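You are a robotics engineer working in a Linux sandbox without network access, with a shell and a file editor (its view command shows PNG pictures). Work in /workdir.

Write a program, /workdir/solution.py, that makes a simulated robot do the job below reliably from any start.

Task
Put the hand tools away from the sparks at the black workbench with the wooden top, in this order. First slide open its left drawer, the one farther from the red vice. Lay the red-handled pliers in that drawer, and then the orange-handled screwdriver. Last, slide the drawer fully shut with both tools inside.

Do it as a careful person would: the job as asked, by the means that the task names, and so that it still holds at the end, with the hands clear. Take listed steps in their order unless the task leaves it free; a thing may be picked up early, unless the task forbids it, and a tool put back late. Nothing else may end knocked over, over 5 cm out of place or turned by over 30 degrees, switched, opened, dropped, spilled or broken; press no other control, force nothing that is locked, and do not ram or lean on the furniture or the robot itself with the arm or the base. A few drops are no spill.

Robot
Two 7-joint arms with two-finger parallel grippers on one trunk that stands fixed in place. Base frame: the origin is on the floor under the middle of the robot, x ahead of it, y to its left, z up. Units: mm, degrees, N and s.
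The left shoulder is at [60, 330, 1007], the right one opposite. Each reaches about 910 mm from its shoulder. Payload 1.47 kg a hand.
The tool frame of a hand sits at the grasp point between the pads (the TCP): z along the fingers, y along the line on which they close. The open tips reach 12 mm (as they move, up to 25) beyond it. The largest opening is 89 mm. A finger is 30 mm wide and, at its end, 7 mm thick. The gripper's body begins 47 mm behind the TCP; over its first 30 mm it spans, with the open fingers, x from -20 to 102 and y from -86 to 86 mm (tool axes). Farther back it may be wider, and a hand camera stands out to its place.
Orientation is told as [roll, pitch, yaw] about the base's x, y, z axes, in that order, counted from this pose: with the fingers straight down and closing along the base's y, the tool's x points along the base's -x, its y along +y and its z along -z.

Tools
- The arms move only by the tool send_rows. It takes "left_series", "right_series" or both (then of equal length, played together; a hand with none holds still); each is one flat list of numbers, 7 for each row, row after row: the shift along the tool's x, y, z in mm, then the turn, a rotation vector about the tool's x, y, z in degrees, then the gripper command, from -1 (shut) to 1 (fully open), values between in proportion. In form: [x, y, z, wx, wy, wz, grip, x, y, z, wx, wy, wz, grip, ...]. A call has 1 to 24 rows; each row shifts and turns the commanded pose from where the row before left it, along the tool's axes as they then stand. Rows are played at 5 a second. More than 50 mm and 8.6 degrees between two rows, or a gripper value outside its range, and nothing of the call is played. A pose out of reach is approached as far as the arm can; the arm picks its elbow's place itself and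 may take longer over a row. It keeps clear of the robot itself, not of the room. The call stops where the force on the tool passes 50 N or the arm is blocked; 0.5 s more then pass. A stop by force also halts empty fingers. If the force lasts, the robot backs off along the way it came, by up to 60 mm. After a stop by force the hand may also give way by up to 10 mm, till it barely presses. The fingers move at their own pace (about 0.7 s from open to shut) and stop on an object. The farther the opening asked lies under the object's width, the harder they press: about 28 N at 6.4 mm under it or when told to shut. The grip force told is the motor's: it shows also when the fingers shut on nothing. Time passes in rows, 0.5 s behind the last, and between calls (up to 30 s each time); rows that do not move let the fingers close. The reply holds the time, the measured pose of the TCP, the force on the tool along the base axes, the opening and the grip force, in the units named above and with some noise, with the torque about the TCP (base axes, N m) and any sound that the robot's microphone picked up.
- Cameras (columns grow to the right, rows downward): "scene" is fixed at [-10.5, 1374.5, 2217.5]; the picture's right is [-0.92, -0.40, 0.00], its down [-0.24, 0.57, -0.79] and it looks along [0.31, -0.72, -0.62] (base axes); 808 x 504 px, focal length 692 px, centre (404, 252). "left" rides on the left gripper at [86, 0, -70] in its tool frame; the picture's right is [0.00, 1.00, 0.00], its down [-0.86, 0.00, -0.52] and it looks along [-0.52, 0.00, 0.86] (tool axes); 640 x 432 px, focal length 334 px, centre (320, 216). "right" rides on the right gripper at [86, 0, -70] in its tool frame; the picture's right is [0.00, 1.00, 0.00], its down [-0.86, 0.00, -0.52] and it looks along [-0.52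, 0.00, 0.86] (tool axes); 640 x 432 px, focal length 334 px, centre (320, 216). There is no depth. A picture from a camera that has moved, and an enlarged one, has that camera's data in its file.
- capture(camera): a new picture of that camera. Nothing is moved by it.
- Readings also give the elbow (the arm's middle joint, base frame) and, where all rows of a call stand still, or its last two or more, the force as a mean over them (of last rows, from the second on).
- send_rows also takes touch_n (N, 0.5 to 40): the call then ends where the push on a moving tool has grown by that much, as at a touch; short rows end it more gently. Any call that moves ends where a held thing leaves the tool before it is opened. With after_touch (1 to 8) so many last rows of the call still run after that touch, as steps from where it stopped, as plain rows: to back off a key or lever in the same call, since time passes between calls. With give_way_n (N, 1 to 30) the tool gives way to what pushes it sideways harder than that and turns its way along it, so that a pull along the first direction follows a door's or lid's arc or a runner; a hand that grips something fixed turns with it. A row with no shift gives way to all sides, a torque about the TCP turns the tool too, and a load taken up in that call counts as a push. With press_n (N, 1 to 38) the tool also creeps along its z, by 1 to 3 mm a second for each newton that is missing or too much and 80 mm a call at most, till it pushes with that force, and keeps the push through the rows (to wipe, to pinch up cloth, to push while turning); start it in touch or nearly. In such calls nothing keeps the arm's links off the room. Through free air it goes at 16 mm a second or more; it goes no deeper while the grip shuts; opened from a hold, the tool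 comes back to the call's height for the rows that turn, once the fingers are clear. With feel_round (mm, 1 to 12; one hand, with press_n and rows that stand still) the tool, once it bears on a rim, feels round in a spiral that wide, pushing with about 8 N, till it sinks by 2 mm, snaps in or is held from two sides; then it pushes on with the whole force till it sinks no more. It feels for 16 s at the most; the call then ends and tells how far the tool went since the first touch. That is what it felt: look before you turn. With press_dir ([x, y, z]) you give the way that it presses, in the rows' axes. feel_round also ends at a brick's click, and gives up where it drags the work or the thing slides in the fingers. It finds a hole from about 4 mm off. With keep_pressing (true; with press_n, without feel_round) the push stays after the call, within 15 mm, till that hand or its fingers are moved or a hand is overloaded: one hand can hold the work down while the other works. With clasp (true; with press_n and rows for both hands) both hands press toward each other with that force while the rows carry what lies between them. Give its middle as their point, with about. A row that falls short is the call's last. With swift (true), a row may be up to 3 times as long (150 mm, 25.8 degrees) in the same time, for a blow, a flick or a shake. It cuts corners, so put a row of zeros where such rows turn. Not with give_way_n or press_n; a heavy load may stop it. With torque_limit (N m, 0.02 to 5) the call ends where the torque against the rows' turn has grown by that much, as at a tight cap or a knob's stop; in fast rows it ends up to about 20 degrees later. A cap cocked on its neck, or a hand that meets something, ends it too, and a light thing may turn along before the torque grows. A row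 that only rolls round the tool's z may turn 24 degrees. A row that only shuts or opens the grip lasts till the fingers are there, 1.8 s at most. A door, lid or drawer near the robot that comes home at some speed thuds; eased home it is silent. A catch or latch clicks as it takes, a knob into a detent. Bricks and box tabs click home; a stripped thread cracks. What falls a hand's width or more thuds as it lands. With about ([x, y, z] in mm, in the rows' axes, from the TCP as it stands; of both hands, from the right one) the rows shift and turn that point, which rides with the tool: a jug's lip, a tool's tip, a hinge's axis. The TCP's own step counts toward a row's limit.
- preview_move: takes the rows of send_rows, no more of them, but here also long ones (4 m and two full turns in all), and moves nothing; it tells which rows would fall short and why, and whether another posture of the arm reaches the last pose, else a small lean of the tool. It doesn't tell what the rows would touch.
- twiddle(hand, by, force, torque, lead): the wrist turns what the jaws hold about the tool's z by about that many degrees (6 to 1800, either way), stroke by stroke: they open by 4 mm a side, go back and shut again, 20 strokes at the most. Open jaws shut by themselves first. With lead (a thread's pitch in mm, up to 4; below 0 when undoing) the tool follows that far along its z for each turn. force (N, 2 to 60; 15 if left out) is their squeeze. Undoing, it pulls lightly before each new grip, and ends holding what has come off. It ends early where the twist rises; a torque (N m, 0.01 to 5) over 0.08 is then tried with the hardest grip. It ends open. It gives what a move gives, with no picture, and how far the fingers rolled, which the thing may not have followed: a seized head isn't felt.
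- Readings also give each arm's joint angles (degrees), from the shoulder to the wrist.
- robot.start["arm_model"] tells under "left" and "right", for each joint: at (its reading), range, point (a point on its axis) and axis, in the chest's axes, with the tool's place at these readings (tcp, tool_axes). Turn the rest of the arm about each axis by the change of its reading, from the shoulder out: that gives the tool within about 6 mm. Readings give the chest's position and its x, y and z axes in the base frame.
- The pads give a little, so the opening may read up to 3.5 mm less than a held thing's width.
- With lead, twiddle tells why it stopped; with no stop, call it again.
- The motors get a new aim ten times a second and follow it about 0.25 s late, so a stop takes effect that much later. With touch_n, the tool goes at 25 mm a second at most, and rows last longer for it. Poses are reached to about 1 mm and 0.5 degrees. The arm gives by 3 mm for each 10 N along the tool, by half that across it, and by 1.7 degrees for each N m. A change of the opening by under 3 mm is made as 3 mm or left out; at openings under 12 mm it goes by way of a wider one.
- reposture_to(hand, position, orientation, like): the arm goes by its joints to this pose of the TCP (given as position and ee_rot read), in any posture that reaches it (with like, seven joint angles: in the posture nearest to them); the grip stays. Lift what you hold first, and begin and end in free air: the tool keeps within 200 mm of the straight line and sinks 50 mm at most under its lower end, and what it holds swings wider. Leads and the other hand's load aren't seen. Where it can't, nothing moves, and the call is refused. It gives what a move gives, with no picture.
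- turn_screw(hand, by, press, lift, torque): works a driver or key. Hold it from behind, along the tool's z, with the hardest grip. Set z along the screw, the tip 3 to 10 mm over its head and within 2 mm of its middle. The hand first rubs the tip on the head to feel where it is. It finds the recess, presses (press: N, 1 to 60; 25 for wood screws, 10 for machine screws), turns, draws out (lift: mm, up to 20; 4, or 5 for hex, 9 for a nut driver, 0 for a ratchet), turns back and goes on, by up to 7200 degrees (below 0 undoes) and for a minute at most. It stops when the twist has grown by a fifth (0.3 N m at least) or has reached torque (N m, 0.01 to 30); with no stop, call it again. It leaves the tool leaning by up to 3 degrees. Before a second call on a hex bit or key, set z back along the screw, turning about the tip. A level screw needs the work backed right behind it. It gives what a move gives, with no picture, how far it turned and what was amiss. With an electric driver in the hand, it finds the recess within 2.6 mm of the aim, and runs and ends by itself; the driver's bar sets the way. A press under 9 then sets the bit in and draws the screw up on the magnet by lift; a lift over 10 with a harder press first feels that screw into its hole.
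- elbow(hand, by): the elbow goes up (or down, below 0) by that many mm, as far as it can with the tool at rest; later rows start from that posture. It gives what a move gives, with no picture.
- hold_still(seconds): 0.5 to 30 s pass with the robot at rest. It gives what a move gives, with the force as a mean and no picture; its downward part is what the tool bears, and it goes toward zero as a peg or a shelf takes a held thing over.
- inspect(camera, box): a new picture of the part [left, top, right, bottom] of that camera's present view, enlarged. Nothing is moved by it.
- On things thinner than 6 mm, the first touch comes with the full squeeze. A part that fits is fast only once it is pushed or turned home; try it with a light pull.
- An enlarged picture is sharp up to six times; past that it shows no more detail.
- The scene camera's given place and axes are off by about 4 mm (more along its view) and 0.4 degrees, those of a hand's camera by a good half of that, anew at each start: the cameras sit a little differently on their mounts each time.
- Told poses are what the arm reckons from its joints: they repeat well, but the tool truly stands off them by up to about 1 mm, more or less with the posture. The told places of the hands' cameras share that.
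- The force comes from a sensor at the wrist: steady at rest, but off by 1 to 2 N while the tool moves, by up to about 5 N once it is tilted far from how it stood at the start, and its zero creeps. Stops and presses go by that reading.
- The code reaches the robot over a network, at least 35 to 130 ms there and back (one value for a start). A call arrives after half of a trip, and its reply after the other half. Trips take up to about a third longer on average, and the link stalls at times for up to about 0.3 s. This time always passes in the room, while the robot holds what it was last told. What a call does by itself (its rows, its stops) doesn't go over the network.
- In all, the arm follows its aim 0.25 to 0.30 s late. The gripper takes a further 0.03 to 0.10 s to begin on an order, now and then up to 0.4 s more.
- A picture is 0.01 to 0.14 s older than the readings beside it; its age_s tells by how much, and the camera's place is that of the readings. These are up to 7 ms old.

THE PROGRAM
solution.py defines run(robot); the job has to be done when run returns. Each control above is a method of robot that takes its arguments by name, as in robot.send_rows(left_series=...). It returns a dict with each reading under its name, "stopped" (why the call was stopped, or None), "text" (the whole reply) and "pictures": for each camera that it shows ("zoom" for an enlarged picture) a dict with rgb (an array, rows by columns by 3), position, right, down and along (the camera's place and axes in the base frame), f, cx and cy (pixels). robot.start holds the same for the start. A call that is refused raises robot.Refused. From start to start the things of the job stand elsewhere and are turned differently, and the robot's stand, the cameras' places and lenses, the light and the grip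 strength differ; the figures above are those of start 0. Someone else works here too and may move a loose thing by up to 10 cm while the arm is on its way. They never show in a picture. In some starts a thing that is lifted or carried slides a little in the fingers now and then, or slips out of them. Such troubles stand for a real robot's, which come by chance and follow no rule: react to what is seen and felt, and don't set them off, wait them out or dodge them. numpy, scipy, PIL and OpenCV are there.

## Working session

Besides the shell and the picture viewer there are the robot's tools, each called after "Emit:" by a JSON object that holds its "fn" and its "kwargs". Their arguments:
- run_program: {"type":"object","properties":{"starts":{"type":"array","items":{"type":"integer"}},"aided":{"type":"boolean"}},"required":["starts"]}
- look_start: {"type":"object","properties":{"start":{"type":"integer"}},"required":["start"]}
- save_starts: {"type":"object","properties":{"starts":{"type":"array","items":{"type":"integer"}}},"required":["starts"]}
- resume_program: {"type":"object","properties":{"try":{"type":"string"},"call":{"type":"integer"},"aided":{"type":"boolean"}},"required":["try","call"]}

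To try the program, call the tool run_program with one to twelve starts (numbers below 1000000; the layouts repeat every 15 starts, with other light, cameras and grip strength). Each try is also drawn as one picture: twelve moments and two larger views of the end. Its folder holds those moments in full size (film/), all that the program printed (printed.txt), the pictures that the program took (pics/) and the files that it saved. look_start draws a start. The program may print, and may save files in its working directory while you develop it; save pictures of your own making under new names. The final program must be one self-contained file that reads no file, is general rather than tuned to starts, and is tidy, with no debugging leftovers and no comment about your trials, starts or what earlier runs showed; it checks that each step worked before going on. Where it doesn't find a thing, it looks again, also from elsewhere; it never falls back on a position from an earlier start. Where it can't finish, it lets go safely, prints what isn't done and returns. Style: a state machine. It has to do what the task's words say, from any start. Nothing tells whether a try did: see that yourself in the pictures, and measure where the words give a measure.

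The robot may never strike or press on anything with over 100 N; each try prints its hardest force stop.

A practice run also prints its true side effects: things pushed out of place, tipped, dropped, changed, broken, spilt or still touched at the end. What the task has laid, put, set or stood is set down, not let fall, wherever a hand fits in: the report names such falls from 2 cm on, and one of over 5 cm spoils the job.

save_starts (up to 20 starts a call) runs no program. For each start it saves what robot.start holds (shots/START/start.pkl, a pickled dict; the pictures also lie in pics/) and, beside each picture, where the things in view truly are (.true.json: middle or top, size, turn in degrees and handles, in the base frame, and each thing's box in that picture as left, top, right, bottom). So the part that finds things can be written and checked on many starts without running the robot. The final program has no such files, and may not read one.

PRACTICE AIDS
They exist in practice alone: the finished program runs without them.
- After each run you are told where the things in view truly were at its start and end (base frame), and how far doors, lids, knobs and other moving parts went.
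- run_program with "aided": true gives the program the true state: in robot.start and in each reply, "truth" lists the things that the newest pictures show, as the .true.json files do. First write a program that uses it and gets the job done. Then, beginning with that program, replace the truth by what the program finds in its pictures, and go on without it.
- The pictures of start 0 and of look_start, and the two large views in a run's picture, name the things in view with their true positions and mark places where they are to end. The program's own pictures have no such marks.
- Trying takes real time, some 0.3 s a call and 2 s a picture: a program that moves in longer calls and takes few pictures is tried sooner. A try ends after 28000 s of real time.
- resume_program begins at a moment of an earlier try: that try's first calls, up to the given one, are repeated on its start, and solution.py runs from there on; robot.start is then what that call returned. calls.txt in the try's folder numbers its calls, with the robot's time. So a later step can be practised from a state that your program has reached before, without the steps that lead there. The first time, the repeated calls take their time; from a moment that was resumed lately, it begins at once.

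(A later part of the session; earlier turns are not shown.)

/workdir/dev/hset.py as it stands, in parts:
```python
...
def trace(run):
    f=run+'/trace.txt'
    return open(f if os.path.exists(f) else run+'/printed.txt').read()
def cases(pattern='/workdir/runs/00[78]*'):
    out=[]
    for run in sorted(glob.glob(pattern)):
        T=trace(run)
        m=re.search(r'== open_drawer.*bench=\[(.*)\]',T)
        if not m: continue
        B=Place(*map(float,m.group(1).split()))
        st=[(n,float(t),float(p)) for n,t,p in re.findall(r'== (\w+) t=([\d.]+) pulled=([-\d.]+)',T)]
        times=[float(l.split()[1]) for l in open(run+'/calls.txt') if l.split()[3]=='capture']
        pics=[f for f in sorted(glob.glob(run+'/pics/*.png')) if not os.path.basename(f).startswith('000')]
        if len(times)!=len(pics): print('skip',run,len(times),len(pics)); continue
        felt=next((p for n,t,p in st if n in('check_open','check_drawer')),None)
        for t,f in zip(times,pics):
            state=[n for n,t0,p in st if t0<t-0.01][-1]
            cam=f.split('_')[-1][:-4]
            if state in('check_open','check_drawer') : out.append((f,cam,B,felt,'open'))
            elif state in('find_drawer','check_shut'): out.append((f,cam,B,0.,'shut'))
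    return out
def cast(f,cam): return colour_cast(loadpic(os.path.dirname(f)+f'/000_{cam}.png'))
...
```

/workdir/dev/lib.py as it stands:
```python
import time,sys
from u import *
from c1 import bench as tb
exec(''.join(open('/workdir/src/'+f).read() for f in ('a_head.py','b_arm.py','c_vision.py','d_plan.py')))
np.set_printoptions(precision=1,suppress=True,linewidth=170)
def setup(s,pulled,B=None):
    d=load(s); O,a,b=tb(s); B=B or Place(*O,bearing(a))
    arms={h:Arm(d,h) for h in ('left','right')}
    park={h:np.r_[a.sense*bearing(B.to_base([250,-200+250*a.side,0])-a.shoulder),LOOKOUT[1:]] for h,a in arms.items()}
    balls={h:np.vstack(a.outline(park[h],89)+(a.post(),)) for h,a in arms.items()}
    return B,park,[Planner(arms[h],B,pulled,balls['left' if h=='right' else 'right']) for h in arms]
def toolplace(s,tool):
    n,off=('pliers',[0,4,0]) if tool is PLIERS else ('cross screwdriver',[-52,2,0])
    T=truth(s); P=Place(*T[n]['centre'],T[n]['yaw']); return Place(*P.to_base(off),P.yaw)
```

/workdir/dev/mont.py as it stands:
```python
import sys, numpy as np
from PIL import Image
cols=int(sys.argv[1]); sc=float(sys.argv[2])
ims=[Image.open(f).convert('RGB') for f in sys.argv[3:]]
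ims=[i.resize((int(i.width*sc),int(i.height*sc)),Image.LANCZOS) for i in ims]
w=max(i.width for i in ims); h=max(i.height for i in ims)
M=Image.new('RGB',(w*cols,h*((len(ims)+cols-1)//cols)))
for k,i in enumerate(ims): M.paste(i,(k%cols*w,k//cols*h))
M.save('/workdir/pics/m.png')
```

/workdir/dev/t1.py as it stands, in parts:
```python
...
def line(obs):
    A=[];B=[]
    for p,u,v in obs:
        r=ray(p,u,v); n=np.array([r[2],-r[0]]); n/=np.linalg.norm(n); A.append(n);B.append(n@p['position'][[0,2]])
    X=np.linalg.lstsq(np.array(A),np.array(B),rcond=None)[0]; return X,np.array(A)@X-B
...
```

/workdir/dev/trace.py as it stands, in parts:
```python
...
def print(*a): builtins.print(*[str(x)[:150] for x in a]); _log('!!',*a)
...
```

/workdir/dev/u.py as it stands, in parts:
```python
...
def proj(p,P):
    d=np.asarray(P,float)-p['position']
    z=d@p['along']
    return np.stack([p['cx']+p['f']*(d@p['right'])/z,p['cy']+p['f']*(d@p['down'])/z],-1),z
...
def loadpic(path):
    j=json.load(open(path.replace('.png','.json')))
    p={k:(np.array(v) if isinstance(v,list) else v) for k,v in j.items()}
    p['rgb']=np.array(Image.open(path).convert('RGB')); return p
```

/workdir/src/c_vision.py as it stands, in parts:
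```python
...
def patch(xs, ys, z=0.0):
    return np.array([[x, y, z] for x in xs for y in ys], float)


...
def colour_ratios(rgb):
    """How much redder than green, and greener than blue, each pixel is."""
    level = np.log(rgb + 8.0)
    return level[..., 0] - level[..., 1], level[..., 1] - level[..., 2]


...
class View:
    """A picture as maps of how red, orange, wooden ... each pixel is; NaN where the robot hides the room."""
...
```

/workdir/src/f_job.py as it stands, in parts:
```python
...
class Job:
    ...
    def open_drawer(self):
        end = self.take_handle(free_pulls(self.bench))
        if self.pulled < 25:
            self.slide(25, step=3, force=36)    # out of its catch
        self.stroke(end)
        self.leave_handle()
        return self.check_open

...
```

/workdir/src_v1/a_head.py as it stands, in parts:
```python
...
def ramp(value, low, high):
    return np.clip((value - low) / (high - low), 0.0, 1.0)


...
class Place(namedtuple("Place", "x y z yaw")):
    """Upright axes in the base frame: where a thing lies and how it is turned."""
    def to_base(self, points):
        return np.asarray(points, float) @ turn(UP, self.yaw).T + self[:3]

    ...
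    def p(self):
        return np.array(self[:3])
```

Emit:
{"fn": "run_program", "kwargs": {"starts": [15,16,17,20,21,22,23,24,25,28,19,26]}}

```text
start 15: the program ran to its end; ended at 226 s after 102 calls; force stops 0; side effects: none; picture: runs/009_start15/film.png
truly, at the start (base frame, mm): left workbench drawer middle [845.0, 129.0, 778.0], slid to 0.0 (shut 0.0, open 415.0); pliers middle [718.0, -360.0, 908.0], turned 56.0 degrees; cross screwdriver middle [737.0, -2.0, 915.0], turned 149.0 degrees
truly, at the end (base frame, mm): left workbench drawer middle [845.0, 129.0, 778.0], slid to 0.0 (shut 0.0, open 415.0); pliers middle [833.0, 1.0, 755.0], turned 89.0 degrees; cross screwdriver middle [826.0, 257.0, 762.0], turned 91.0 degrees
truly, parts that move: left workbench drawer slides from 0 (shut) to 415 (open) mm: 0 at the start, 0 to 297.8 on the way, 0 at the end; right workbench drawer slides from 0 (shut) to 415 (open) mm: 0 at the start, 0 to 0 on the way, 0 at the end; vice jaw slides from 0 (shut) to 80 (open) mm: 0 at the start, 0 to 0 on the way, 0 at the end; vice screw bar turns from 0 (shut) to 200 (open) degrees: 0 at the start, 0 to 0 on the way, 0 at the end
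Both tools are in the left drawer, and it is shut.

start 16: the program ran to its end; ended at 221 s after 103 calls; force stops 0; side effects: none; picture: runs/009_start16/film.png
truly, at the start (base frame, mm): left workbench drawer middle [845.0, 179.0, 778.0], slid to 0.0 (shut 0.0, open 415.0); pliers middle [676.0, -339.0, 908.0], turned 79.0 degrees; cross screwdriver middle [719.0, 30.0, 915.0], turned -16.0 degrees
truly, at the end (base frame, mm): left workbench drawer middle [845.0, 179.0, 778.0], slid to -0.0 (shut 0.0, open 415.0); pliers middle [827.0, 50.0, 755.0], turned -68.0 degrees; cross screwdriver middle [830.0, 297.0, 762.0], turned -89.0 degrees
truly, parts that move: left workbench drawer slides from 0 (shut) to 415 (open) mm: 0 at the start, 0 to 295.9 on the way, -0 at the end; right workbench drawer slides from 0 (shut) to 415 (open) mm: 0 at the start, 0 to 0 on the way, 0 at the end; vice jaw slides from 0 (shut) to 80 (open) mm: 0 at the start, 0 to 0 on the way, 0 at the end; vice screw bar turns from 0 (shut) to 200 (open) degrees: 0 at the start, 0 to 0 on the way, 0 at the end
Both tools are in the left drawer, and it is shut.

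start 17: the program ran to its end; ended at 309 s after 177 calls; force stops 0; side effects: none; picture: runs/009_start17/film.png
truly, at the start (base frame, mm): left workbench drawer middle [689.0, -506.0, 778.0], slid to 0.0 (shut 0.0, open 415.0); pliers middle [489.0, -667.0, 908.0], turned 98.0 degrees; cross screwdriver middle [723.0, -585.0, 915.0], turned 145.0 degrees; tape measure middle [398.0, -822.0, 933.0], turned -45.0 degrees
truly, at the end (base frame, mm): left workbench drawer middle [689.0, -506.0, 778.0], slid to -0.0 (shut 0.0, open 415.0); pliers middle [588.0, -576.0, 755.0], turned 45.0 degrees; cross screwdriver middle [759.0, -398.0, 755.0], turned 47.0 degrees
truly, parts that move: left workbench drawer slides from 0 (shut) to 415 (open) mm: 0 at the start, 0 to 269.2 on the way, -0 at the end; right workbench drawer slides from 0 (shut) to 415 (open) mm: 0 at the start, 0 to 0 on the way, 0 at the end
carry_tool: the pliers slipped from the fingers
carry_tool: the screwdriver slipped from the fingers
Both tools are in the left drawer, and it is shut.

start 20: the program ran to its end; ended at 281 s after 149 calls; force stops 0; side effects: none; picture: runs/009_start20/film.png
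truly, at the start (base frame, mm): left workbench drawer middle [845.0, 129.0, 778.0], slid to 0.0 (shut 0.0, open 415.0); pliers middle [702.0, -102.0, 908.0], turned 123.0 degrees; cross screwdriver middle [813.0, 319.0, 915.0], turned -129.0 degrees
truly, at the end (base frame, mm): left workbench drawer middle [845.0, 129.0, 778.0], slid to -0.0 (shut 0.0, open 415.0); pliers middle [836.0, 0.0, 755.0], turned 89.0 degrees; cross screwdriver middle [831.0, 249.0, 762.0], turned -90.0 degrees
truly, parts that move: left workbench drawer slides from 0 (shut) to 415 (open) mm: 0 at the start, 0 to 298.4 on the way, -0 at the end
carry_tool: the screwdriver slipped from the fingers
Both tools are in the left drawer, and it is shut.

start 21: the program ran to its end; ended at 206 s after 100 calls; force stops 0; side effects: none; picture: runs/009_start21/film.png
truly, at the start (base frame, mm): left workbench drawer middle [760.0, -506.0, 778.0], slid to 0.0 (shut 0.0, open 415.0); pliers middle [622.0, -653.0, 908.0], turned 164.0 degrees; cross screwdriver middle [726.0, -430.0, 915.0], turned -129.0 degrees
truly, at the end (base frame, mm): left workbench drawer middle [760.0, -506.0, 778.0], slid to 0.0 (shut 0.0, open 415.0); pliers middle [655.0, -580.0, 755.0], turned -132.0 degrees; cross screwdriver middle [838.0, -409.0, 762.0], turned -134.0 degrees
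truly, parts that move: left workbench drawer slides from 0 (shut) to 415 (open) mm: 0 at the start, 0 to 299.6 on the way, 0 at the end
Both tools are in the left drawer, and it is shut.

start 22: the program ran to its end; ended at 232 s after 112 calls; force stops 0; side effects: none; picture: runs/009_start22/film.png
truly, at the start (base frame, mm): left workbench drawer middle [645.0, 129.0, 778.0], slid to 0.0 (shut 0.0, open 415.0); pliers middle [873.0, -133.0, 908.0], turned -135.0 degrees; cross screwdriver middle [628.0, 21.0, 915.0], turned 166.0 degrees
truly, at the end (base frame, mm): left workbench drawer middle [645.0, 129.0, 778.0], slid to -0.0 (shut 0.0, open 415.0); pliers middle [621.0, 255.0, 755.0], turned -90.0 degrees; cross screwdriver middle [627.0, 4.0, 762.0], turned 88.0 degrees
truly, parts that move: left workbench drawer slides from 0 (shut) to 415 (open) mm: 0 at the start, 0 to 288.5 on the way, -0 at the end
Both tools are in the left drawer, and it is shut.

start 23: the program ran to its end; ended at 184 s after 99 calls; force stops 0; side effects: none; picture: runs/009_start23/film.png
truly, at the start (base frame, mm): left workbench drawer middle [689.0, -436.0, 778.0], slid to 0.0 (shut 0.0, open 415.0); pliers middle [514.0, -584.0, 908.0], turned 134.0 degrees; cross screwdriver middle [527.0, -439.0, 915.0], turned -63.0 degrees
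truly, at the end (base frame, mm): left workbench drawer middle [689.0, -436.0, 778.0], slid to 0.0 (shut 0.0, open 415.0); pliers middle [572.0, -530.0, 755.0], turned 36.0 degrees; cross screwdriver middle [747.0, -343.0, 762.0], turned -135.0 degrees
truly, parts that move: left workbench drawer slides from 0 (shut) to 415 (open) mm: 0 at the start, 0 to 269.1 on the way, 0 at the end; right workbench drawer slides from 0 (shut) to 415 (open) mm: 0 at the start, 0 to 0 on the way, 0 at the end
lay_tool: the pliers slipped from the fingers
carry_tool: the screwdriver slipped from the fingers
Both tools are in the left drawer, and it is shut.

start 24: the program ran to its end; ended at 381 s after 281 calls; force stops 0; side effects: none; picture: runs/009_start24/film.png
truly, at the start (base frame, mm): left workbench drawer middle [845.0, 79.0, 778.0], slid to 0.0 (shut 0.0, open 415.0); pliers middle [714.0, -400.0, 908.0], turned 33.0 degrees; cross screwdriver middle [732.0, -88.0, 915.0], turned 80.0 degrees
truly, at the end (base frame, mm): left workbench drawer middle [845.0, 79.0, 778.0], slid to -0.0 (shut 0.0, open 415.0)
truly, parts that move: left workbench drawer slides from 0 (shut) to 415 (open) mm: 0 at the start, 0 to 300.5 on the way, -0 at the end; right workbench drawer slides from 0 (shut) to 415 (open) mm: 0 at the start, 0 to 0 on the way, 0 at the end; vice jaw slides from 0 (shut) to 80 (open) mm: 0 at the start, 0 to 0 on the way, 0 at the end; vice screw bar turns from 0 (shut) to 200 (open) degrees: 0 at the start, 0 to 0 on the way, 0 at the end
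survey: the workbench is not to be seen
survey: the workbench is not to be seen
survey: the workbench is not to be seen
survey: the workbench is not to be seen
survey: the workbench is not to be seen
survey: the workbench is not to be seen
survey: the workbench is not to be seen
survey: the workbench is not to be seen
survey: the workbench is not to be seen
Both tools are in the left drawer, and it is shut.

start 25: the program ran to its end; ended at 208 s after 101 calls; force stops 0; side effects: none; picture: runs/009_start25/film.png
truly, at the start (base frame, mm): left workbench drawer middle [795.0, 129.0, 778.0], slid to 0.0 (shut 0.0, open 415.0); pliers middle [669.0, -309.0, 908.0], turned 125.0 degrees; cross screwdriver middle [765.0, 112.0, 915.0], turned -12.0 degrees
truly, at the end (base frame, mm): left workbench drawer middle [795.0, 129.0, 778.0], slid to -0.0 (shut 0.0, open 415.0); pliers middle [789.0, 2.0, 755.0], turned 92.0 degrees; cross screwdriver middle [780.0, 247.0, 762.0], turned -92.0 degrees
truly, parts that move: left workbench drawer slides from 0 (shut) to 415 (open) mm: 0 at the start, 0 to 300 on the way, -0 at the end; right workbench drawer slides from 0 (shut) to 415 (open) mm: 0 at the start, 0 to 0 on the way, 0 at the end
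Both tools are in the left drawer, and it is shut.

start 28: the program ran to its end; ended at 237 s after 112 calls; force stops 0; side effects: none; picture: runs/009_start28/film.png
truly, at the start (base frame, mm): left workbench drawer middle [795.0, 129.0, 778.0], slid to 0.0 (shut 0.0, open 415.0); pliers middle [677.0, -222.0, 908.0], turned 123.0 degrees; cross screwdriver middle [682.0, -28.0, 915.0], turned 149.0 degrees
truly, at the end (base frame, mm): left workbench drawer middle [795.0, 129.0, 778.0], slid to -0.0 (shut 0.0, open 415.0); pliers middle [787.0, 5.0, 755.0], turned 91.0 degrees; cross screwdriver middle [783.0, 255.0, 762.0], turned -88.0 degrees
truly, parts that move: left workbench drawer slides from 0 (shut) to 415 (open) mm: 0 at the start, 0 to 297.9 on the way, -0 at the end; right workbench drawer slides from 0 (shut) to 415 (open) mm: 0 at the start, 0 to 0 on the way, 0 at the end
Both tools are in the left drawer, and it is shut.

start 19: the program ran to its end; ended at 245 s after 114 calls; force stops 0; side effects: none; picture: runs/009_start19/film.png
truly, at the start (base frame, mm): left workbench drawer middle [645.0, 129.0, 778.0], slid to 0.0 (shut 0.0, open 415.0); pliers middle [547.0, -133.0, 908.0], turned 172.0 degrees; cross screwdriver middle [755.0, 69.0, 915.0], turned 149.0 degrees
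truly, at the end (base frame, mm): left workbench drawer middle [645.0, 129.0, 778.0], slid to -0.0 (shut 0.0, open 415.0); pliers middle [630.0, 10.0, 755.0], turned 90.0 degrees; cross screwdriver middle [619.0, 260.0, 762.0], turned 93.0 degrees
truly, parts that move: left workbench drawer slides from 0 (shut) to 415 (open) mm: 0 at the start, 0 to 288.3 on the way, -0 at the end; right workbench drawer slides from 0 (shut) to 415 (open) mm: 0 at the start, 0 to 0 on the way, 0 at the end
Both tools are in the left drawer, and it is shut.

start 26: the program ran to its end; ended at 372 s after 203 calls; force stops 0; side effects: none; picture: runs/009_start26/film.png
truly, at the start (base frame, mm): left workbench drawer middle [645.0, 129.0, 778.0], slid to 0.0 (shut 0.0, open 415.0); pliers middle [812.0, -403.0, 908.0], turned 117.0 degrees; cross screwdriver middle [753.0, -121.0, 915.0], turned 64.0 degrees
truly, at the end (base frame, mm): left workbench drawer middle [645.0, 129.0, 778.0], slid to 0.0 (shut 0.0, open 415.0); pliers middle [636.0, -22.0, 755.0], turned 76.0 degrees; cross screwdriver middle [621.0, 255.0, 762.0], turned 93.0 degrees
truly, parts that move: left workbench drawer slides from 0 (shut) to 415 (open) mm: 0 at the start, 0 to 289.8 on the way, 0 at the end; right workbench drawer slides from 0 (shut) to 415 (open) mm: 0 at the start, 0 to 0 on the way, 0 at the end
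take_tool: there is no way to the drawer with the pliers held so
carry_tool: the pliers slipped from the fingers
carry_tool: the pliers slipped from the fingers
lay_tool: the pliers slipped from the fingers
Both tools are in the left drawer, and it is shut.
```

```bash
cd /workdir && grep "find_bench" runs/009_start24/trace.txt | head -45; for s in 15 16 17 19 20 21 22 23 25 26 28; do grep find_bench runs/009_start$s/trace.txt | tr '\n' ' '; echo; done; ls runs/009_start24/pics/*.png | head -12; python3 dev/mont.py 3 0.75 $(ls runs/009_start24/pics/*.png | sed -n 4,12p)
```

```text
   find_bench 0.72 [612.7  76.4   0.    2. ]
   find_bench 0.56 [635.  85.   0.   0.]
   find_bench 0.55 [635.  85.   0.   0.]
   find_bench 0.52 [635.  85.   0.   0.]
   find_bench 0.76 [635.  85.   0.   0.]
   find_bench 0.58 [635.  85.   0.   0.]
   find_bench 0.58 [635.  85.   0.   0.]
   find_bench 0.56 [635.  85.   0.   0.]
   find_bench 0.62 [635.  85.   0.   0.]
   find_bench 0.53 [635.  85.   0.   0.]
   find_bench 0.52 [635.  85.   0.   0.]
   find_bench 0.52 [635.  85.   0.   0.]
   find_bench 0.62 [635.  85.   0.   0.]
   find_bench 0.56 [635.  85.   0.   0.]
   find_bench 0.56 [635.  85.   0.   0.]
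   find_bench 0.55 [635.  85.   0.   0.]
   find_bench 0.62 [635.  85.   0.   0.]
   find_bench 0.56 [635.  85.   0.   0.]
   find_bench 0.56 [635.  85.   0.   0.]
   find_bench 0.52 [635.  85.   0.   0.]
   find_bench 0.65 [635.  85.   0.   0.]
   find_bench 0.56 [635.  85.   0.   0.]
   find_bench 0.55 [635.  85.   0.   0.]
   find_bench 0.56 [635.  85.   0.   0.]
   find_bench 0.62 [635.  85.   0.   0.]
   find_bench 0.56 [635.  85.   0.   0.]
   find_bench 0.51 [635.  85.   0.   0.]
   find_bench 0.52 [635.  85.   0.   0.]
   find_bench 0.62 [635.  85.   0.   0.]
   find_bench 0.55 [635.  85.   0.   0.]
   find_bench 0.54 [635.  85.   0.   0.]
   find_bench 0.56 [635.  85.   0.   0.]
   find_bench 0.62 [635.  85.   0.   0.]
   find_bench 0.55 [635.  85.   0.   0.]
   find_bench 0.52 [635.  85.   0.   0.]
   find_bench 0.52 [635.  85.   0.   0.]
   find_bench 0.75 [635.  85.   0.   0.]
   find_bench 0.76 [635.  85.   0.   0.]
   find_bench 0.90 [655. 145.   0.   0.]    find_bench 0.88 [645. 145.   0.   0.] 
   find_bench 0.59 [659.  250.9   0.   -3. ]    find_bench 0.83 [635. 185.   0.   0.] 
   find_bench 0.71 [ 521.9 -356.8    0.   -43. ]    find_bench 0.98 [ 529.7 -365.6    0.   -44. ] 
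   find_bench 0.62 [432.8 132.6   0.    1. ]    find_bench 0.92 [445. 135.   0.   0.] 
   find_bench 0.93 [625. 125.   0.   0.]    find_bench 0.96 [625. 135.   0.   0.] 
   find_bench 0.81 [ 585.3 -358.8    0.   -42. ]    find_bench 1.00 [ 607.4 -357.1    0.   -44. ] 
   find_bench 0.62 [455. 135.   0.   0.]    find_bench 0.98 [445. 135.   0.   0.] 
   find_bench 0.80 [ 519.4 -286.1    0.   -43. ]    find_bench 0.99 [ 535.4 -287.7    0.   -44. ] 
   find_bench 0.64 [578.1 174.9   0.   -1. ]    find_bench 0.94 [585. 135.   0.   0.] 
   find_bench 0.88 [435. 125.   0.   0.]    find_bench 0.98 [445. 125.   0.   0.] 
   find_bench 0.79 [572.6 145.    0.    1. ]    find_bench 0.97 [585. 135.   0.   0.] 
runs/009_start24/pics/000_left.png
runs/009_start24/pics/000_right.png
runs/009_start24/pics/000_scene.png
runs/009_start24/pics/001_scene.png
runs/009_start24/pics/002_right.png
runs/009_start24/pics/003_left.png
runs/009_start24/pics/008_scene.png
runs/009_start24/pics/009_right.png
runs/009_start24/pics/010_left.png
runs/009_start24/pics/013_scene.png
runs/009_start24/pics/014_right.png
runs/009_start24/pics/015_left.png
```

View /workdir/pics/m.png

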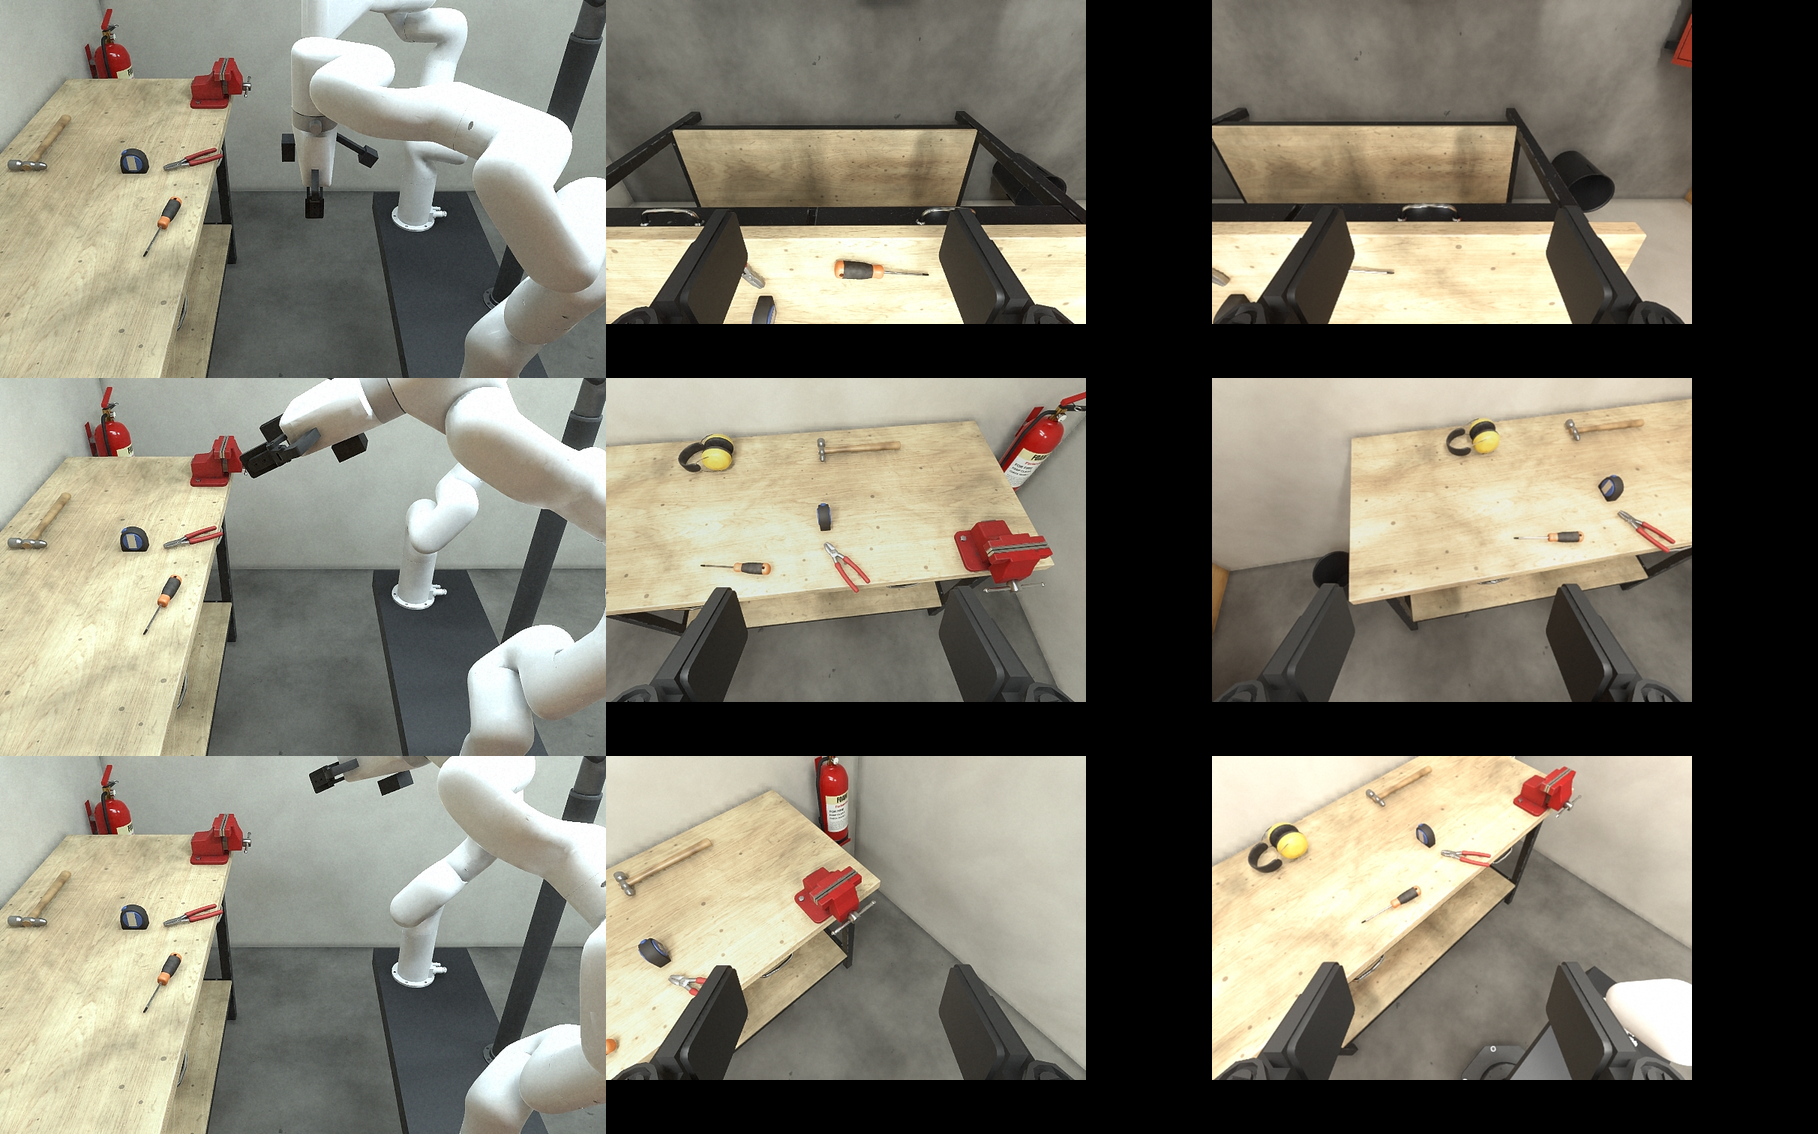

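```bash
cd /workdir/dev && cat > w1.py <<'E'
from hset import *
run=sys.argv[1]
fs=sorted(glob.glob(run+'/pics/*.png'))[3:9]
rows=[]
for f in fs:
    cam=f.split('_')[-1][:-4]; p=loadpic(f); ca=cast(f,cam); v=View(p,ca,np.zeros((0,4)))
    w=v.maps['wood'][1:-1,1:-1]; im=np.where(np.isnan(w)[...,None],[0,0,255],np.nan_to_num(w)[...,None]*np.array([255,255,255])).astype('u1')
    rgb=cv2.GaussianBlur(p['rgb'].astype('f4'),(0,0),1.2); u,vv=colour_ratios(rgb); warm=u+vv-sum(ca)
    g=cv2.applyColorMap((ramp(warm,-.1,.5)*255).astype('u1'),cv2.COLORMAP_JET)[...,::-1]
    print(f[-14:],np.round(ca,3).tolist())
    rows.append(np.vstack([cv2.resize(x,(320,216)) for x in (p['rgb'],im,g)]))
Image.fromarray(np.hstack(rows)).save('/workdir/pics/m.png')
E
python3 w1.py /workdir/runs/009_start24
```

```text
/001_scene.png [-0.049, 0.034]
/002_right.png [0.01, 0.074]
s/003_left.png [0.047, 0.086]
/008_scene.png [-0.049, 0.034]
/009_right.png [0.01, 0.074]
s/010_left.png [0.047, 0.086]
```

View /workdir/pics/m.png

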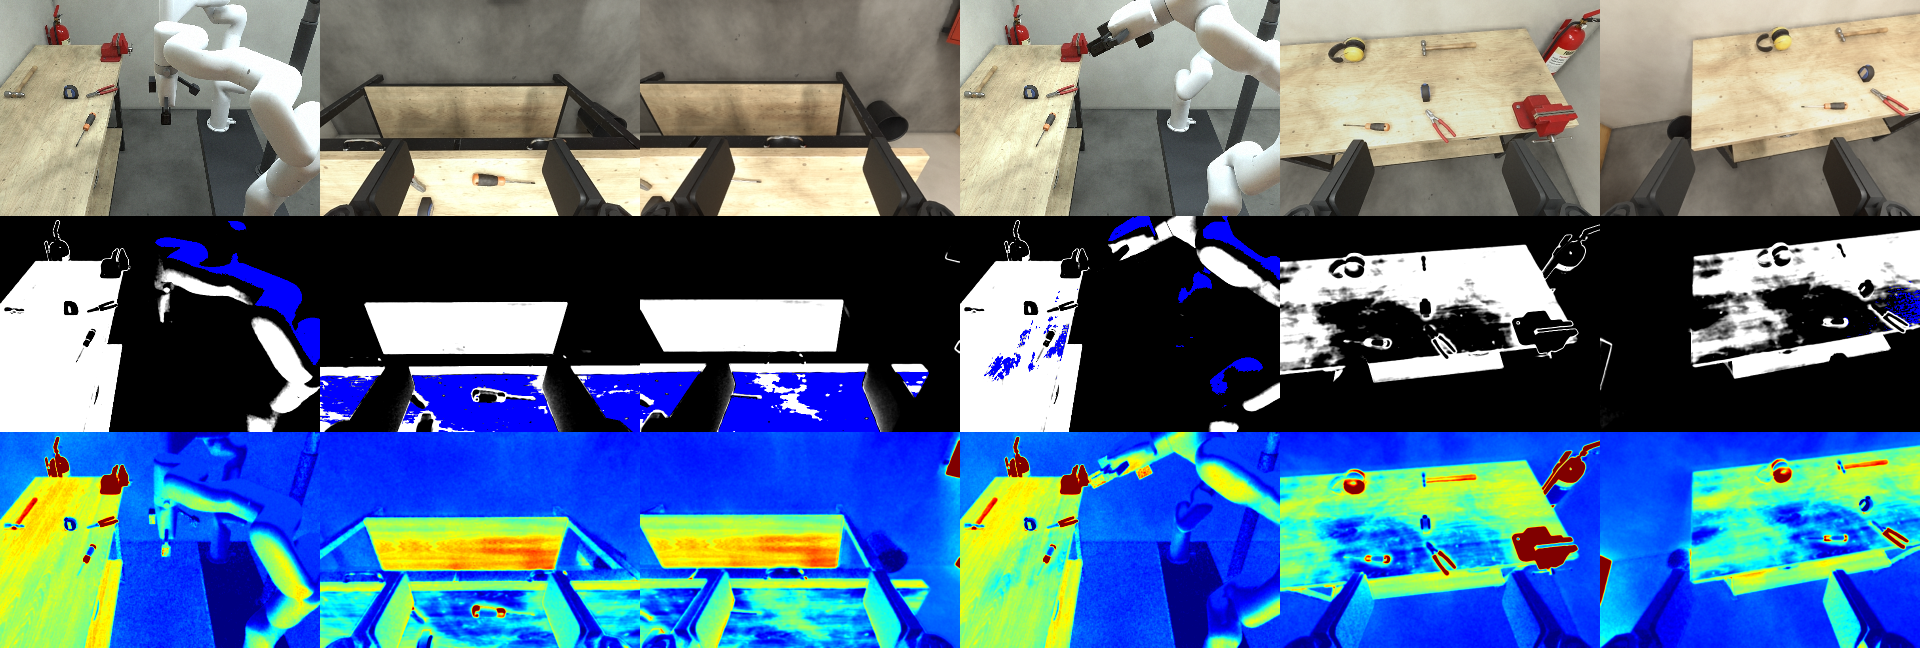

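```bash
cd /workdir/dev && cat > w2.py <<'E'
from hset import *
W=300
tiles=[]
for run in sorted(glob.glob('/workdir/runs/00[89]*'))[:18]:
    T=trace(run); B=Place(*map(float,re.search(r'== open_drawer.*bench=\[(.*)\]',T).group(1).split()))
    im=np.zeros((256,256),'f4')
    for f in sorted(glob.glob(run+'/pics/*_right.png'))[:25]:
        p=loadpic(f); rgb=cv2.GaussianBlur(p['rgb'].astype('f4'),(0,0),1.)
        uv,d=proj(p,B.to_base(patch(np.arange(20,600,4),np.arange(-800,400,4),900)))
        ok=(d>0)&(uv[:,0]>0)&(uv[:,0]<639)&(uv[:,1]>0)&(uv[:,1]<270)
        px=rgb[uv[ok,1].astype(int),uv[ok,0].astype(int)]
        np.add.at(im,(255-px[:,0].astype(int),px[:,2].astype(int)),1)
    t=cv2.applyColorMap((np.log1p(im)/np.log1p(im.max())*255).astype('u1'),cv2.COLORMAP_INFERNO)[...,::-1].copy()
    cv2.line(t,(0,255),(255,0),(80,80,80)); cv2.putText(t,run[14:],(120,240),0,.4,(255,255,255))
    for r in (200,220,240): cv2.line(t,(0,255-r),(20,255-r),(0,255,0))
    tiles.append(t)
Image.fromarray(np.vstack([np.hstack(tiles[i:i+6]) for i in range(0,18,6)])).save('/workdir/pics/m.png')
E
python3 w2.py
```

```text
(no output)
```

View /workdir/pics/m.png

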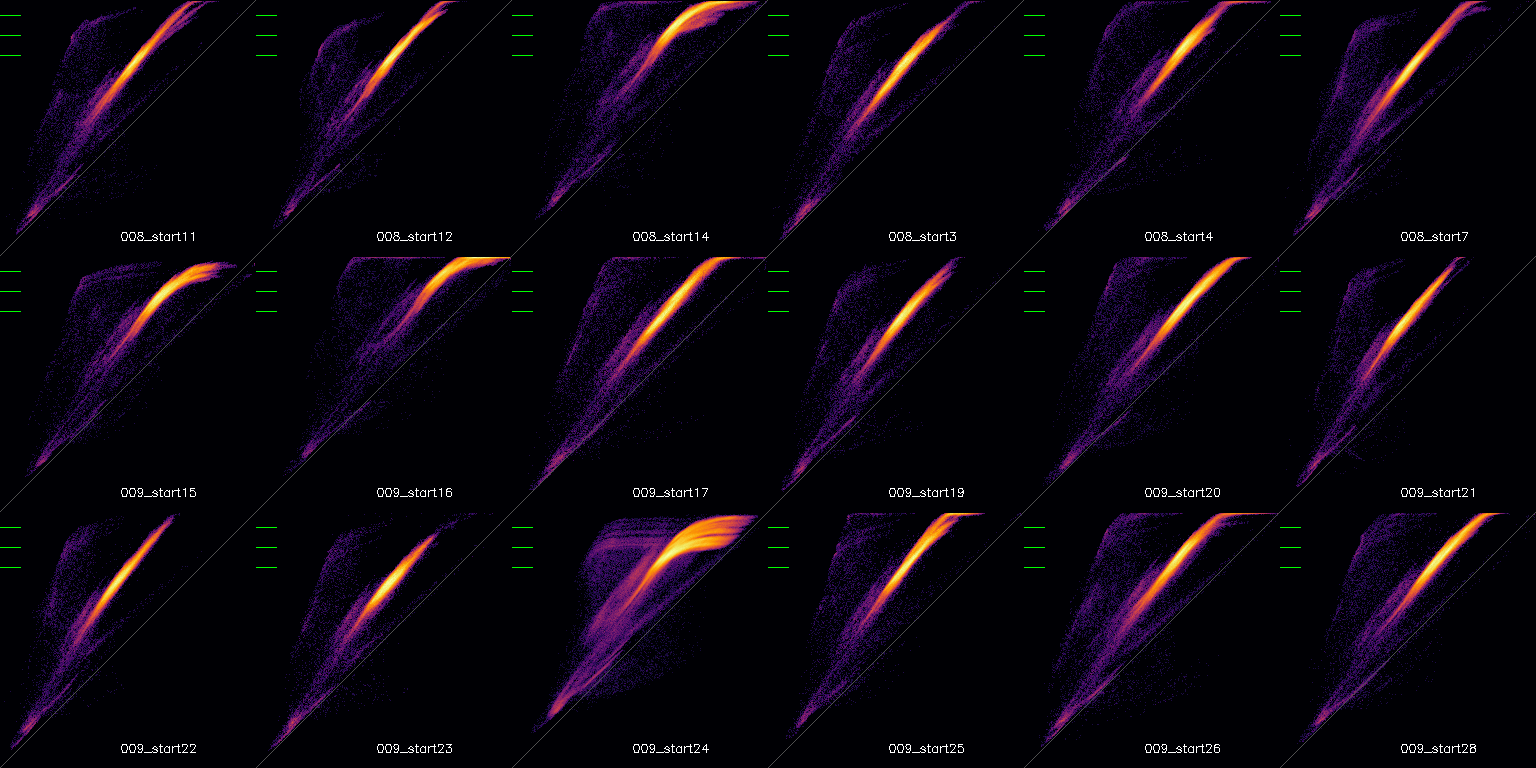

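Emit:
{"fn": "save_starts", "kwargs": {"starts": [1000,1001,1002,1003,1004,1005,1006,1007,1008,1009,1010,1011,1012,1013,1014,1015,1016,1017,1018,1019]}}

```text
shots/1000: start.pkl, pics/000_scene.true.json, pics/000_right.true.json, pics/000_left.true.json
shots/1001: start.pkl, pics/000_scene.true.json, pics/000_right.true.json, pics/000_left.true.json
shots/1002: start.pkl, pics/000_scene.true.json, pics/000_right.true.json, pics/000_left.true.json
shots/1003: start.pkl, pics/000_scene.true.json, pics/000_right.true.json, pics/000_left.true.json
shots/1004: start.pkl, pics/000_scene.true.json, pics/000_right.true.json, pics/000_left.true.json
shots/1005: start.pkl, pics/000_scene.true.json, pics/000_right.true.json, pics/000_left.true.json
shots/1006: start.pkl, pics/000_scene.true.json, pics/000_right.true.json, pics/000_left.true.json
shots/1007: start.pkl, pics/000_scene.true.json, pics/000_right.true.json, pics/000_left.true.json
shots/1008: start.pkl, pics/000_scene.true.json, pics/000_right.true.json, pics/000_left.true.json
shots/1009: start.pkl, pics/000_scene.true.json, pics/000_right.true.json, pics/000_left.true.json
shots/1010: start.pkl, pics/000_scene.true.json, pics/000_right.true.json, pics/000_left.true.json
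shots/1011: start.pkl, pics/000_scene.true.json, pics/000_right.true.json, pics/000_left.true.json
shots/1012: start.pkl, pics/000_scene.true.json, pics/000_right.true.json, pics/000_left.true.json
shots/1013: start.pkl, pics/000_scene.true.json, pics/000_right.true.json, pics/000_left.true.json
shots/1014: start.pkl, pics/000_scene.true.json, pics/000_right.true.json, pics/000_left.true.json
shots/1015: start.pkl, pics/000_scene.true.json, pics/000_right.true.json, pics/000_left.true.json
shots/1016: start.pkl, pics/000_scene.true.json, pics/000_right.true.json, pics/000_left.true.json
shots/1017: start.pkl, pics/000_scene.true.json, pics/000_right.true.json, pics/000_left.true.json
shots/1018: start.pkl, pics/000_scene.true.json, pics/000_right.true.json, pics/000_left.true.json
shots/1019: start.pkl, pics/000_scene.true.json, pics/000_right.true.json, pics/000_left.true.json
```

Emit:
{"fn": "save_starts", "kwargs": {"starts": [1020,1021,1022,1023,1024,1025,1026,1027,1028,1029,1030,1031,1032,1033,1034,1035,1036,1037,1038,1039]}}

```text
shots/1020: start.pkl, pics/000_scene.true.json, pics/000_right.true.json, pics/000_left.true.json
shots/1021: start.pkl, pics/000_scene.true.json, pics/000_right.true.json, pics/000_left.true.json
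shots/1022: start.pkl, pics/000_scene.true.json, pics/000_right.true.json, pics/000_left.true.json
shots/1023: start.pkl, pics/000_scene.true.json, pics/000_right.true.json, pics/000_left.true.json
shots/1024: start.pkl, pics/000_scene.true.json, pics/000_right.true.json, pics/000_left.true.json
shots/1025: start.pkl, pics/000_scene.true.json, pics/000_right.true.json, pics/000_left.true.json
shots/1026: start.pkl, pics/000_scene.true.json, pics/000_right.true.json, pics/000_left.true.json
shots/1027: start.pkl, pics/000_scene.true.json, pics/000_right.true.json, pics/000_left.true.json
shots/1028: start.pkl, pics/000_scene.true.json, pics/000_right.true.json, pics/000_left.true.json
shots/1029: start.pkl, pics/000_scene.true.json, pics/000_right.true.json, pics/000_left.true.json
shots/1030: start.pkl, pics/000_scene.true.json, pics/000_right.true.json, pics/000_left.true.json
shots/1031: start.pkl, pics/000_scene.true.json, pics/000_right.true.json, pics/000_left.true.json
shots/1032: start.pkl, pics/000_scene.true.json, pics/000_right.true.json, pics/000_left.true.json
shots/1033: start.pkl, pics/000_scene.true.json, pics/000_right.true.json, pics/000_left.true.json
shots/1034: start.pkl, pics/000_scene.true.json, pics/000_right.true.json, pics/000_left.true.json
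shots/1035: start.pkl, pics/000_scene.true.json, pics/000_right.true.json, pics/000_left.true.json
shots/1036: start.pkl, pics/000_scene.true.json, pics/000_right.true.json, pics/000_left.true.json
shots/1037: start.pkl, pics/000_scene.true.json, pics/000_right.true.json, pics/000_left.true.json
shots/1038: start.pkl, pics/000_scene.true.json, pics/000_right.true.json, pics/000_left.true.json
shots/1039: start.pkl, pics/000_scene.true.json, pics/000_right.true.json, pics/000_left.true.json
```

Emit:
{"fn": "save_starts", "kwargs": {"starts": [1040,1041,1042,1043,1044,1045,1046,1047,1048,1049,1050,1051,1052,1053,1054,1055,1056,1057,1058,1059]}}

```text
shots/1040: start.pkl, pics/000_scene.true.json, pics/000_right.true.json, pics/000_left.true.json
shots/1041: start.pkl, pics/000_scene.true.json, pics/000_right.true.json, pics/000_left.true.json
shots/1042: start.pkl, pics/000_scene.true.json, pics/000_right.true.json, pics/000_left.true.json
shots/1043: start.pkl, pics/000_scene.true.json, pics/000_right.true.json, pics/000_left.true.json
shots/1044: start.pkl, pics/000_scene.true.json, pics/000_right.true.json, pics/000_left.true.json
shots/1045: start.pkl, pics/000_scene.true.json, pics/000_right.true.json, pics/000_left.true.json
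shots/1046: start.pkl, pics/000_scene.true.json, pics/000_right.true.json, pics/000_left.true.json
shots/1047: start.pkl, pics/000_scene.true.json, pics/000_right.true.json, pics/000_left.true.json
shots/1048: start.pkl, pics/000_scene.true.json, pics/000_right.true.json, pics/000_left.true.json
shots/1049: start.pkl, pics/000_scene.true.json, pics/000_right.true.json, pics/000_left.true.json
shots/1050: start.pkl, pics/000_scene.true.json, pics/000_right.true.json, pics/000_left.true.json
shots/1051: start.pkl, pics/000_scene.true.json, pics/000_right.true.json, pics/000_left.true.json
shots/1052: start.pkl, pics/000_scene.true.json, pics/000_right.true.json, pics/000_left.true.json
shots/1053: start.pkl, pics/000_scene.true.json, pics/000_right.true.json, pics/000_left.true.json
shots/1054: start.pkl, pics/000_scene.true.json, pics/000_right.true.json, pics/000_left.true.json
shots/1055: start.pkl, pics/000_scene.true.json, pics/000_right.true.json, pics/000_left.true.json
shots/1056: start.pkl, pics/000_scene.true.json, pics/000_right.true.json, pics/000_left.true.json
shots/1057: start.pkl, pics/000_scene.true.json, pics/000_right.true.json, pics/000_left.true.json
shots/1058: start.pkl, pics/000_scene.true.json, pics/000_right.true.json, pics/000_left.true.json
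shots/1059: start.pkl, pics/000_scene.true.json, pics/000_right.true.json, pics/000_left.true.json
```

Emit:
{"fn": "save_starts", "kwargs": {"starts": [1060,1061,1062,1063,1064,1065,1066,1067,1068,1069,1070,1071,1072,1073,1074,1075,1076,1077,1078,1079]}}

```text
shots/1060: start.pkl, pics/000_scene.true.json, pics/000_right.true.json, pics/000_left.true.json
shots/1061: start.pkl, pics/000_scene.true.json, pics/000_right.true.json, pics/000_left.true.json
shots/1062: start.pkl, pics/000_scene.true.json, pics/000_right.true.json, pics/000_left.true.json
shots/1063: start.pkl, pics/000_scene.true.json, pics/000_right.true.json, pics/000_left.true.json
shots/1064: start.pkl, pics/000_scene.true.json, pics/000_right.true.json, pics/000_left.true.json
shots/1065: start.pkl, pics/000_scene.true.json, pics/000_right.true.json, pics/000_left.true.json
shots/1066: start.pkl, pics/000_scene.true.json, pics/000_right.true.json, pics/000_left.true.json
shots/1067: start.pkl, pics/000_scene.true.json, pics/000_right.true.json, pics/000_left.true.json
shots/1068: start.pkl, pics/000_scene.true.json, pics/000_right.true.json, pics/000_left.true.json
shots/1069: start.pkl, pics/000_scene.true.json, pics/000_right.true.json, pics/000_left.true.json
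shots/1070: start.pkl, pics/000_scene.true.json, pics/000_right.true.json, pics/000_left.true.json
shots/1071: start.pkl, pics/000_scene.true.json, pics/000_right.true.json, pics/000_left.true.json
shots/1072: start.pkl, pics/000_scene.true.json, pics/000_right.true.json, pics/000_left.true.json
shots/1073: start.pkl, pics/000_scene.true.json, pics/000_right.true.json, pics/000_left.true.json
shots/1074: start.pkl, pics/000_scene.true.json, pics/000_right.true.json, pics/000_left.true.json
shots/1075: start.pkl, pics/000_scene.true.json, pics/000_right.true.json, pics/000_left.true.json
shots/1076: start.pkl, pics/000_scene.true.json, pics/000_right.true.json, pics/000_left.true.json
shots/1077: start.pkl, pics/000_scene.true.json, pics/000_right.true.json, pics/000_left.true.json
shots/1078: start.pkl, pics/000_scene.true.json, pics/000_right.true.json, pics/000_left.true.json
shots/1079: start.pkl, pics/000_scene.true.json, pics/000_right.true.json, pics/000_left.true.json
```

Emit:
{"fn": "save_starts", "kwargs": {"starts": [1080,1081,1082,1083,1084,1085,1086,1087,1088,1089,1090,1091,1092,1093,1094,1095,1096,1097,1098,1099]}}

```text
shots/1080: start.pkl, pics/000_scene.true.json, pics/000_right.true.json, pics/000_left.true.json
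shots/1081: start.pkl, pics/000_scene.true.json, pics/000_right.true.json, pics/000_left.true.json
shots/1082: start.pkl, pics/000_scene.true.json, pics/000_right.true.json, pics/000_left.true.json
shots/1083: start.pkl, pics/000_scene.true.json, pics/000_right.true.json, pics/000_left.true.json
shots/1084: start.pkl, pics/000_scene.true.json, pics/000_right.true.json, pics/000_left.true.json
shots/1085: start.pkl, pics/000_scene.true.json, pics/000_right.true.json, pics/000_left.true.json
shots/1086: start.pkl, pics/000_scene.true.json, pics/000_right.true.json, pics/000_left.true.json
shots/1087: start.pkl, pics/000_scene.true.json, pics/000_right.true.json, pics/000_left.true.json
shots/1088: start.pkl, pics/000_scene.true.json, pics/000_right.true.json, pics/000_left.true.json
shots/1089: start.pkl, pics/000_scene.true.json, pics/000_right.true.json, pics/000_left.true.json
shots/1090: start.pkl, pics/000_scene.true.json, pics/000_right.true.json, pics/000_left.true.json
shots/1091: start.pkl, pics/000_scene.true.json, pics/000_right.true.json, pics/000_left.true.json
shots/1092: start.pkl, pics/000_scene.true.json, pics/000_right.true.json, pics/000_left.true.json
shots/1093: start.pkl, pics/000_scene.true.json, pics/000_right.true.json, pics/000_left.true.json
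shots/1094: start.pkl, pics/000_scene.true.json, pics/000_right.true.json, pics/000_left.true.json
shots/1095: start.pkl, pics/000_scene.true.json, pics/000_right.true.json, pics/000_left.true.json
shots/1096: start.pkl, pics/000_scene.true.json, pics/000_right.true.json, pics/000_left.true.json
shots/1097: start.pkl, pics/000_scene.true.json, pics/000_right.true.json, pics/000_left.true.json
shots/1098: start.pkl, pics/000_scene.true.json, pics/000_right.true.json, pics/000_left.true.json
shots/1099: start.pkl, pics/000_scene.true.json, pics/000_right.true.json, pics/000_left.true.json
```

Emit:
{"fn": "save_starts", "kwargs": {"starts": [1100,1101,1102,1103,1104,1105,1106,1107,1108,1109,1110,1111,1112,1113,1114,1115,1116,1117,1118,1119]}}

```text
shots/1100: start.pkl, pics/000_scene.true.json, pics/000_right.true.json, pics/000_left.true.json
shots/1101: start.pkl, pics/000_scene.true.json, pics/000_right.true.json, pics/000_left.true.json
shots/1102: start.pkl, pics/000_scene.true.json, pics/000_right.true.json, pics/000_left.true.json
shots/1103: start.pkl, pics/000_scene.true.json, pics/000_right.true.json, pics/000_left.true.json
shots/1104: start.pkl, pics/000_scene.true.json, pics/000_right.true.json, pics/000_left.true.json
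shots/1105: start.pkl, pics/000_scene.true.json, pics/000_right.true.json, pics/000_left.true.json
shots/1106: start.pkl, pics/000_scene.true.json, pics/000_right.true.json, pics/000_left.true.json
shots/1107: start.pkl, pics/000_scene.true.json, pics/000_right.true.json, pics/000_left.true.json
shots/1108: start.pkl, pics/000_scene.true.json, pics/000_right.true.json, pics/000_left.true.json
shots/1109: start.pkl, pics/000_scene.true.json, pics/000_right.true.json, pics/000_left.true.json
shots/1110: start.pkl, pics/000_scene.true.json, pics/000_right.true.json, pics/000_left.true.json
shots/1111: start.pkl, pics/000_scene.true.json, pics/000_right.true.json, pics/000_left.true.json
shots/1112: start.pkl, pics/000_scene.true.json, pics/000_right.true.json, pics/000_left.true.json
shots/1113: start.pkl, pics/000_scene.true.json, pics/000_right.true.json, pics/000_left.true.json
shots/1114: start.pkl, pics/000_scene.true.json, pics/000_right.true.json, pics/000_left.true.json
shots/1115: start.pkl, pics/000_scene.true.json, pics/000_right.true.json, pics/000_left.true.json
shots/1116: start.pkl, pics/000_scene.true.json, pics/000_right.true.json, pics/000_left.true.json
shots/1117: start.pkl, pics/000_scene.true.json, pics/000_right.true.json, pics/000_left.true.json
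shots/1118: start.pkl, pics/000_scene.true.json, pics/000_right.true.json, pics/000_left.true.json
shots/1119: start.pkl, pics/000_scene.true.json, pics/000_right.true.json, pics/000_left.true.json
```

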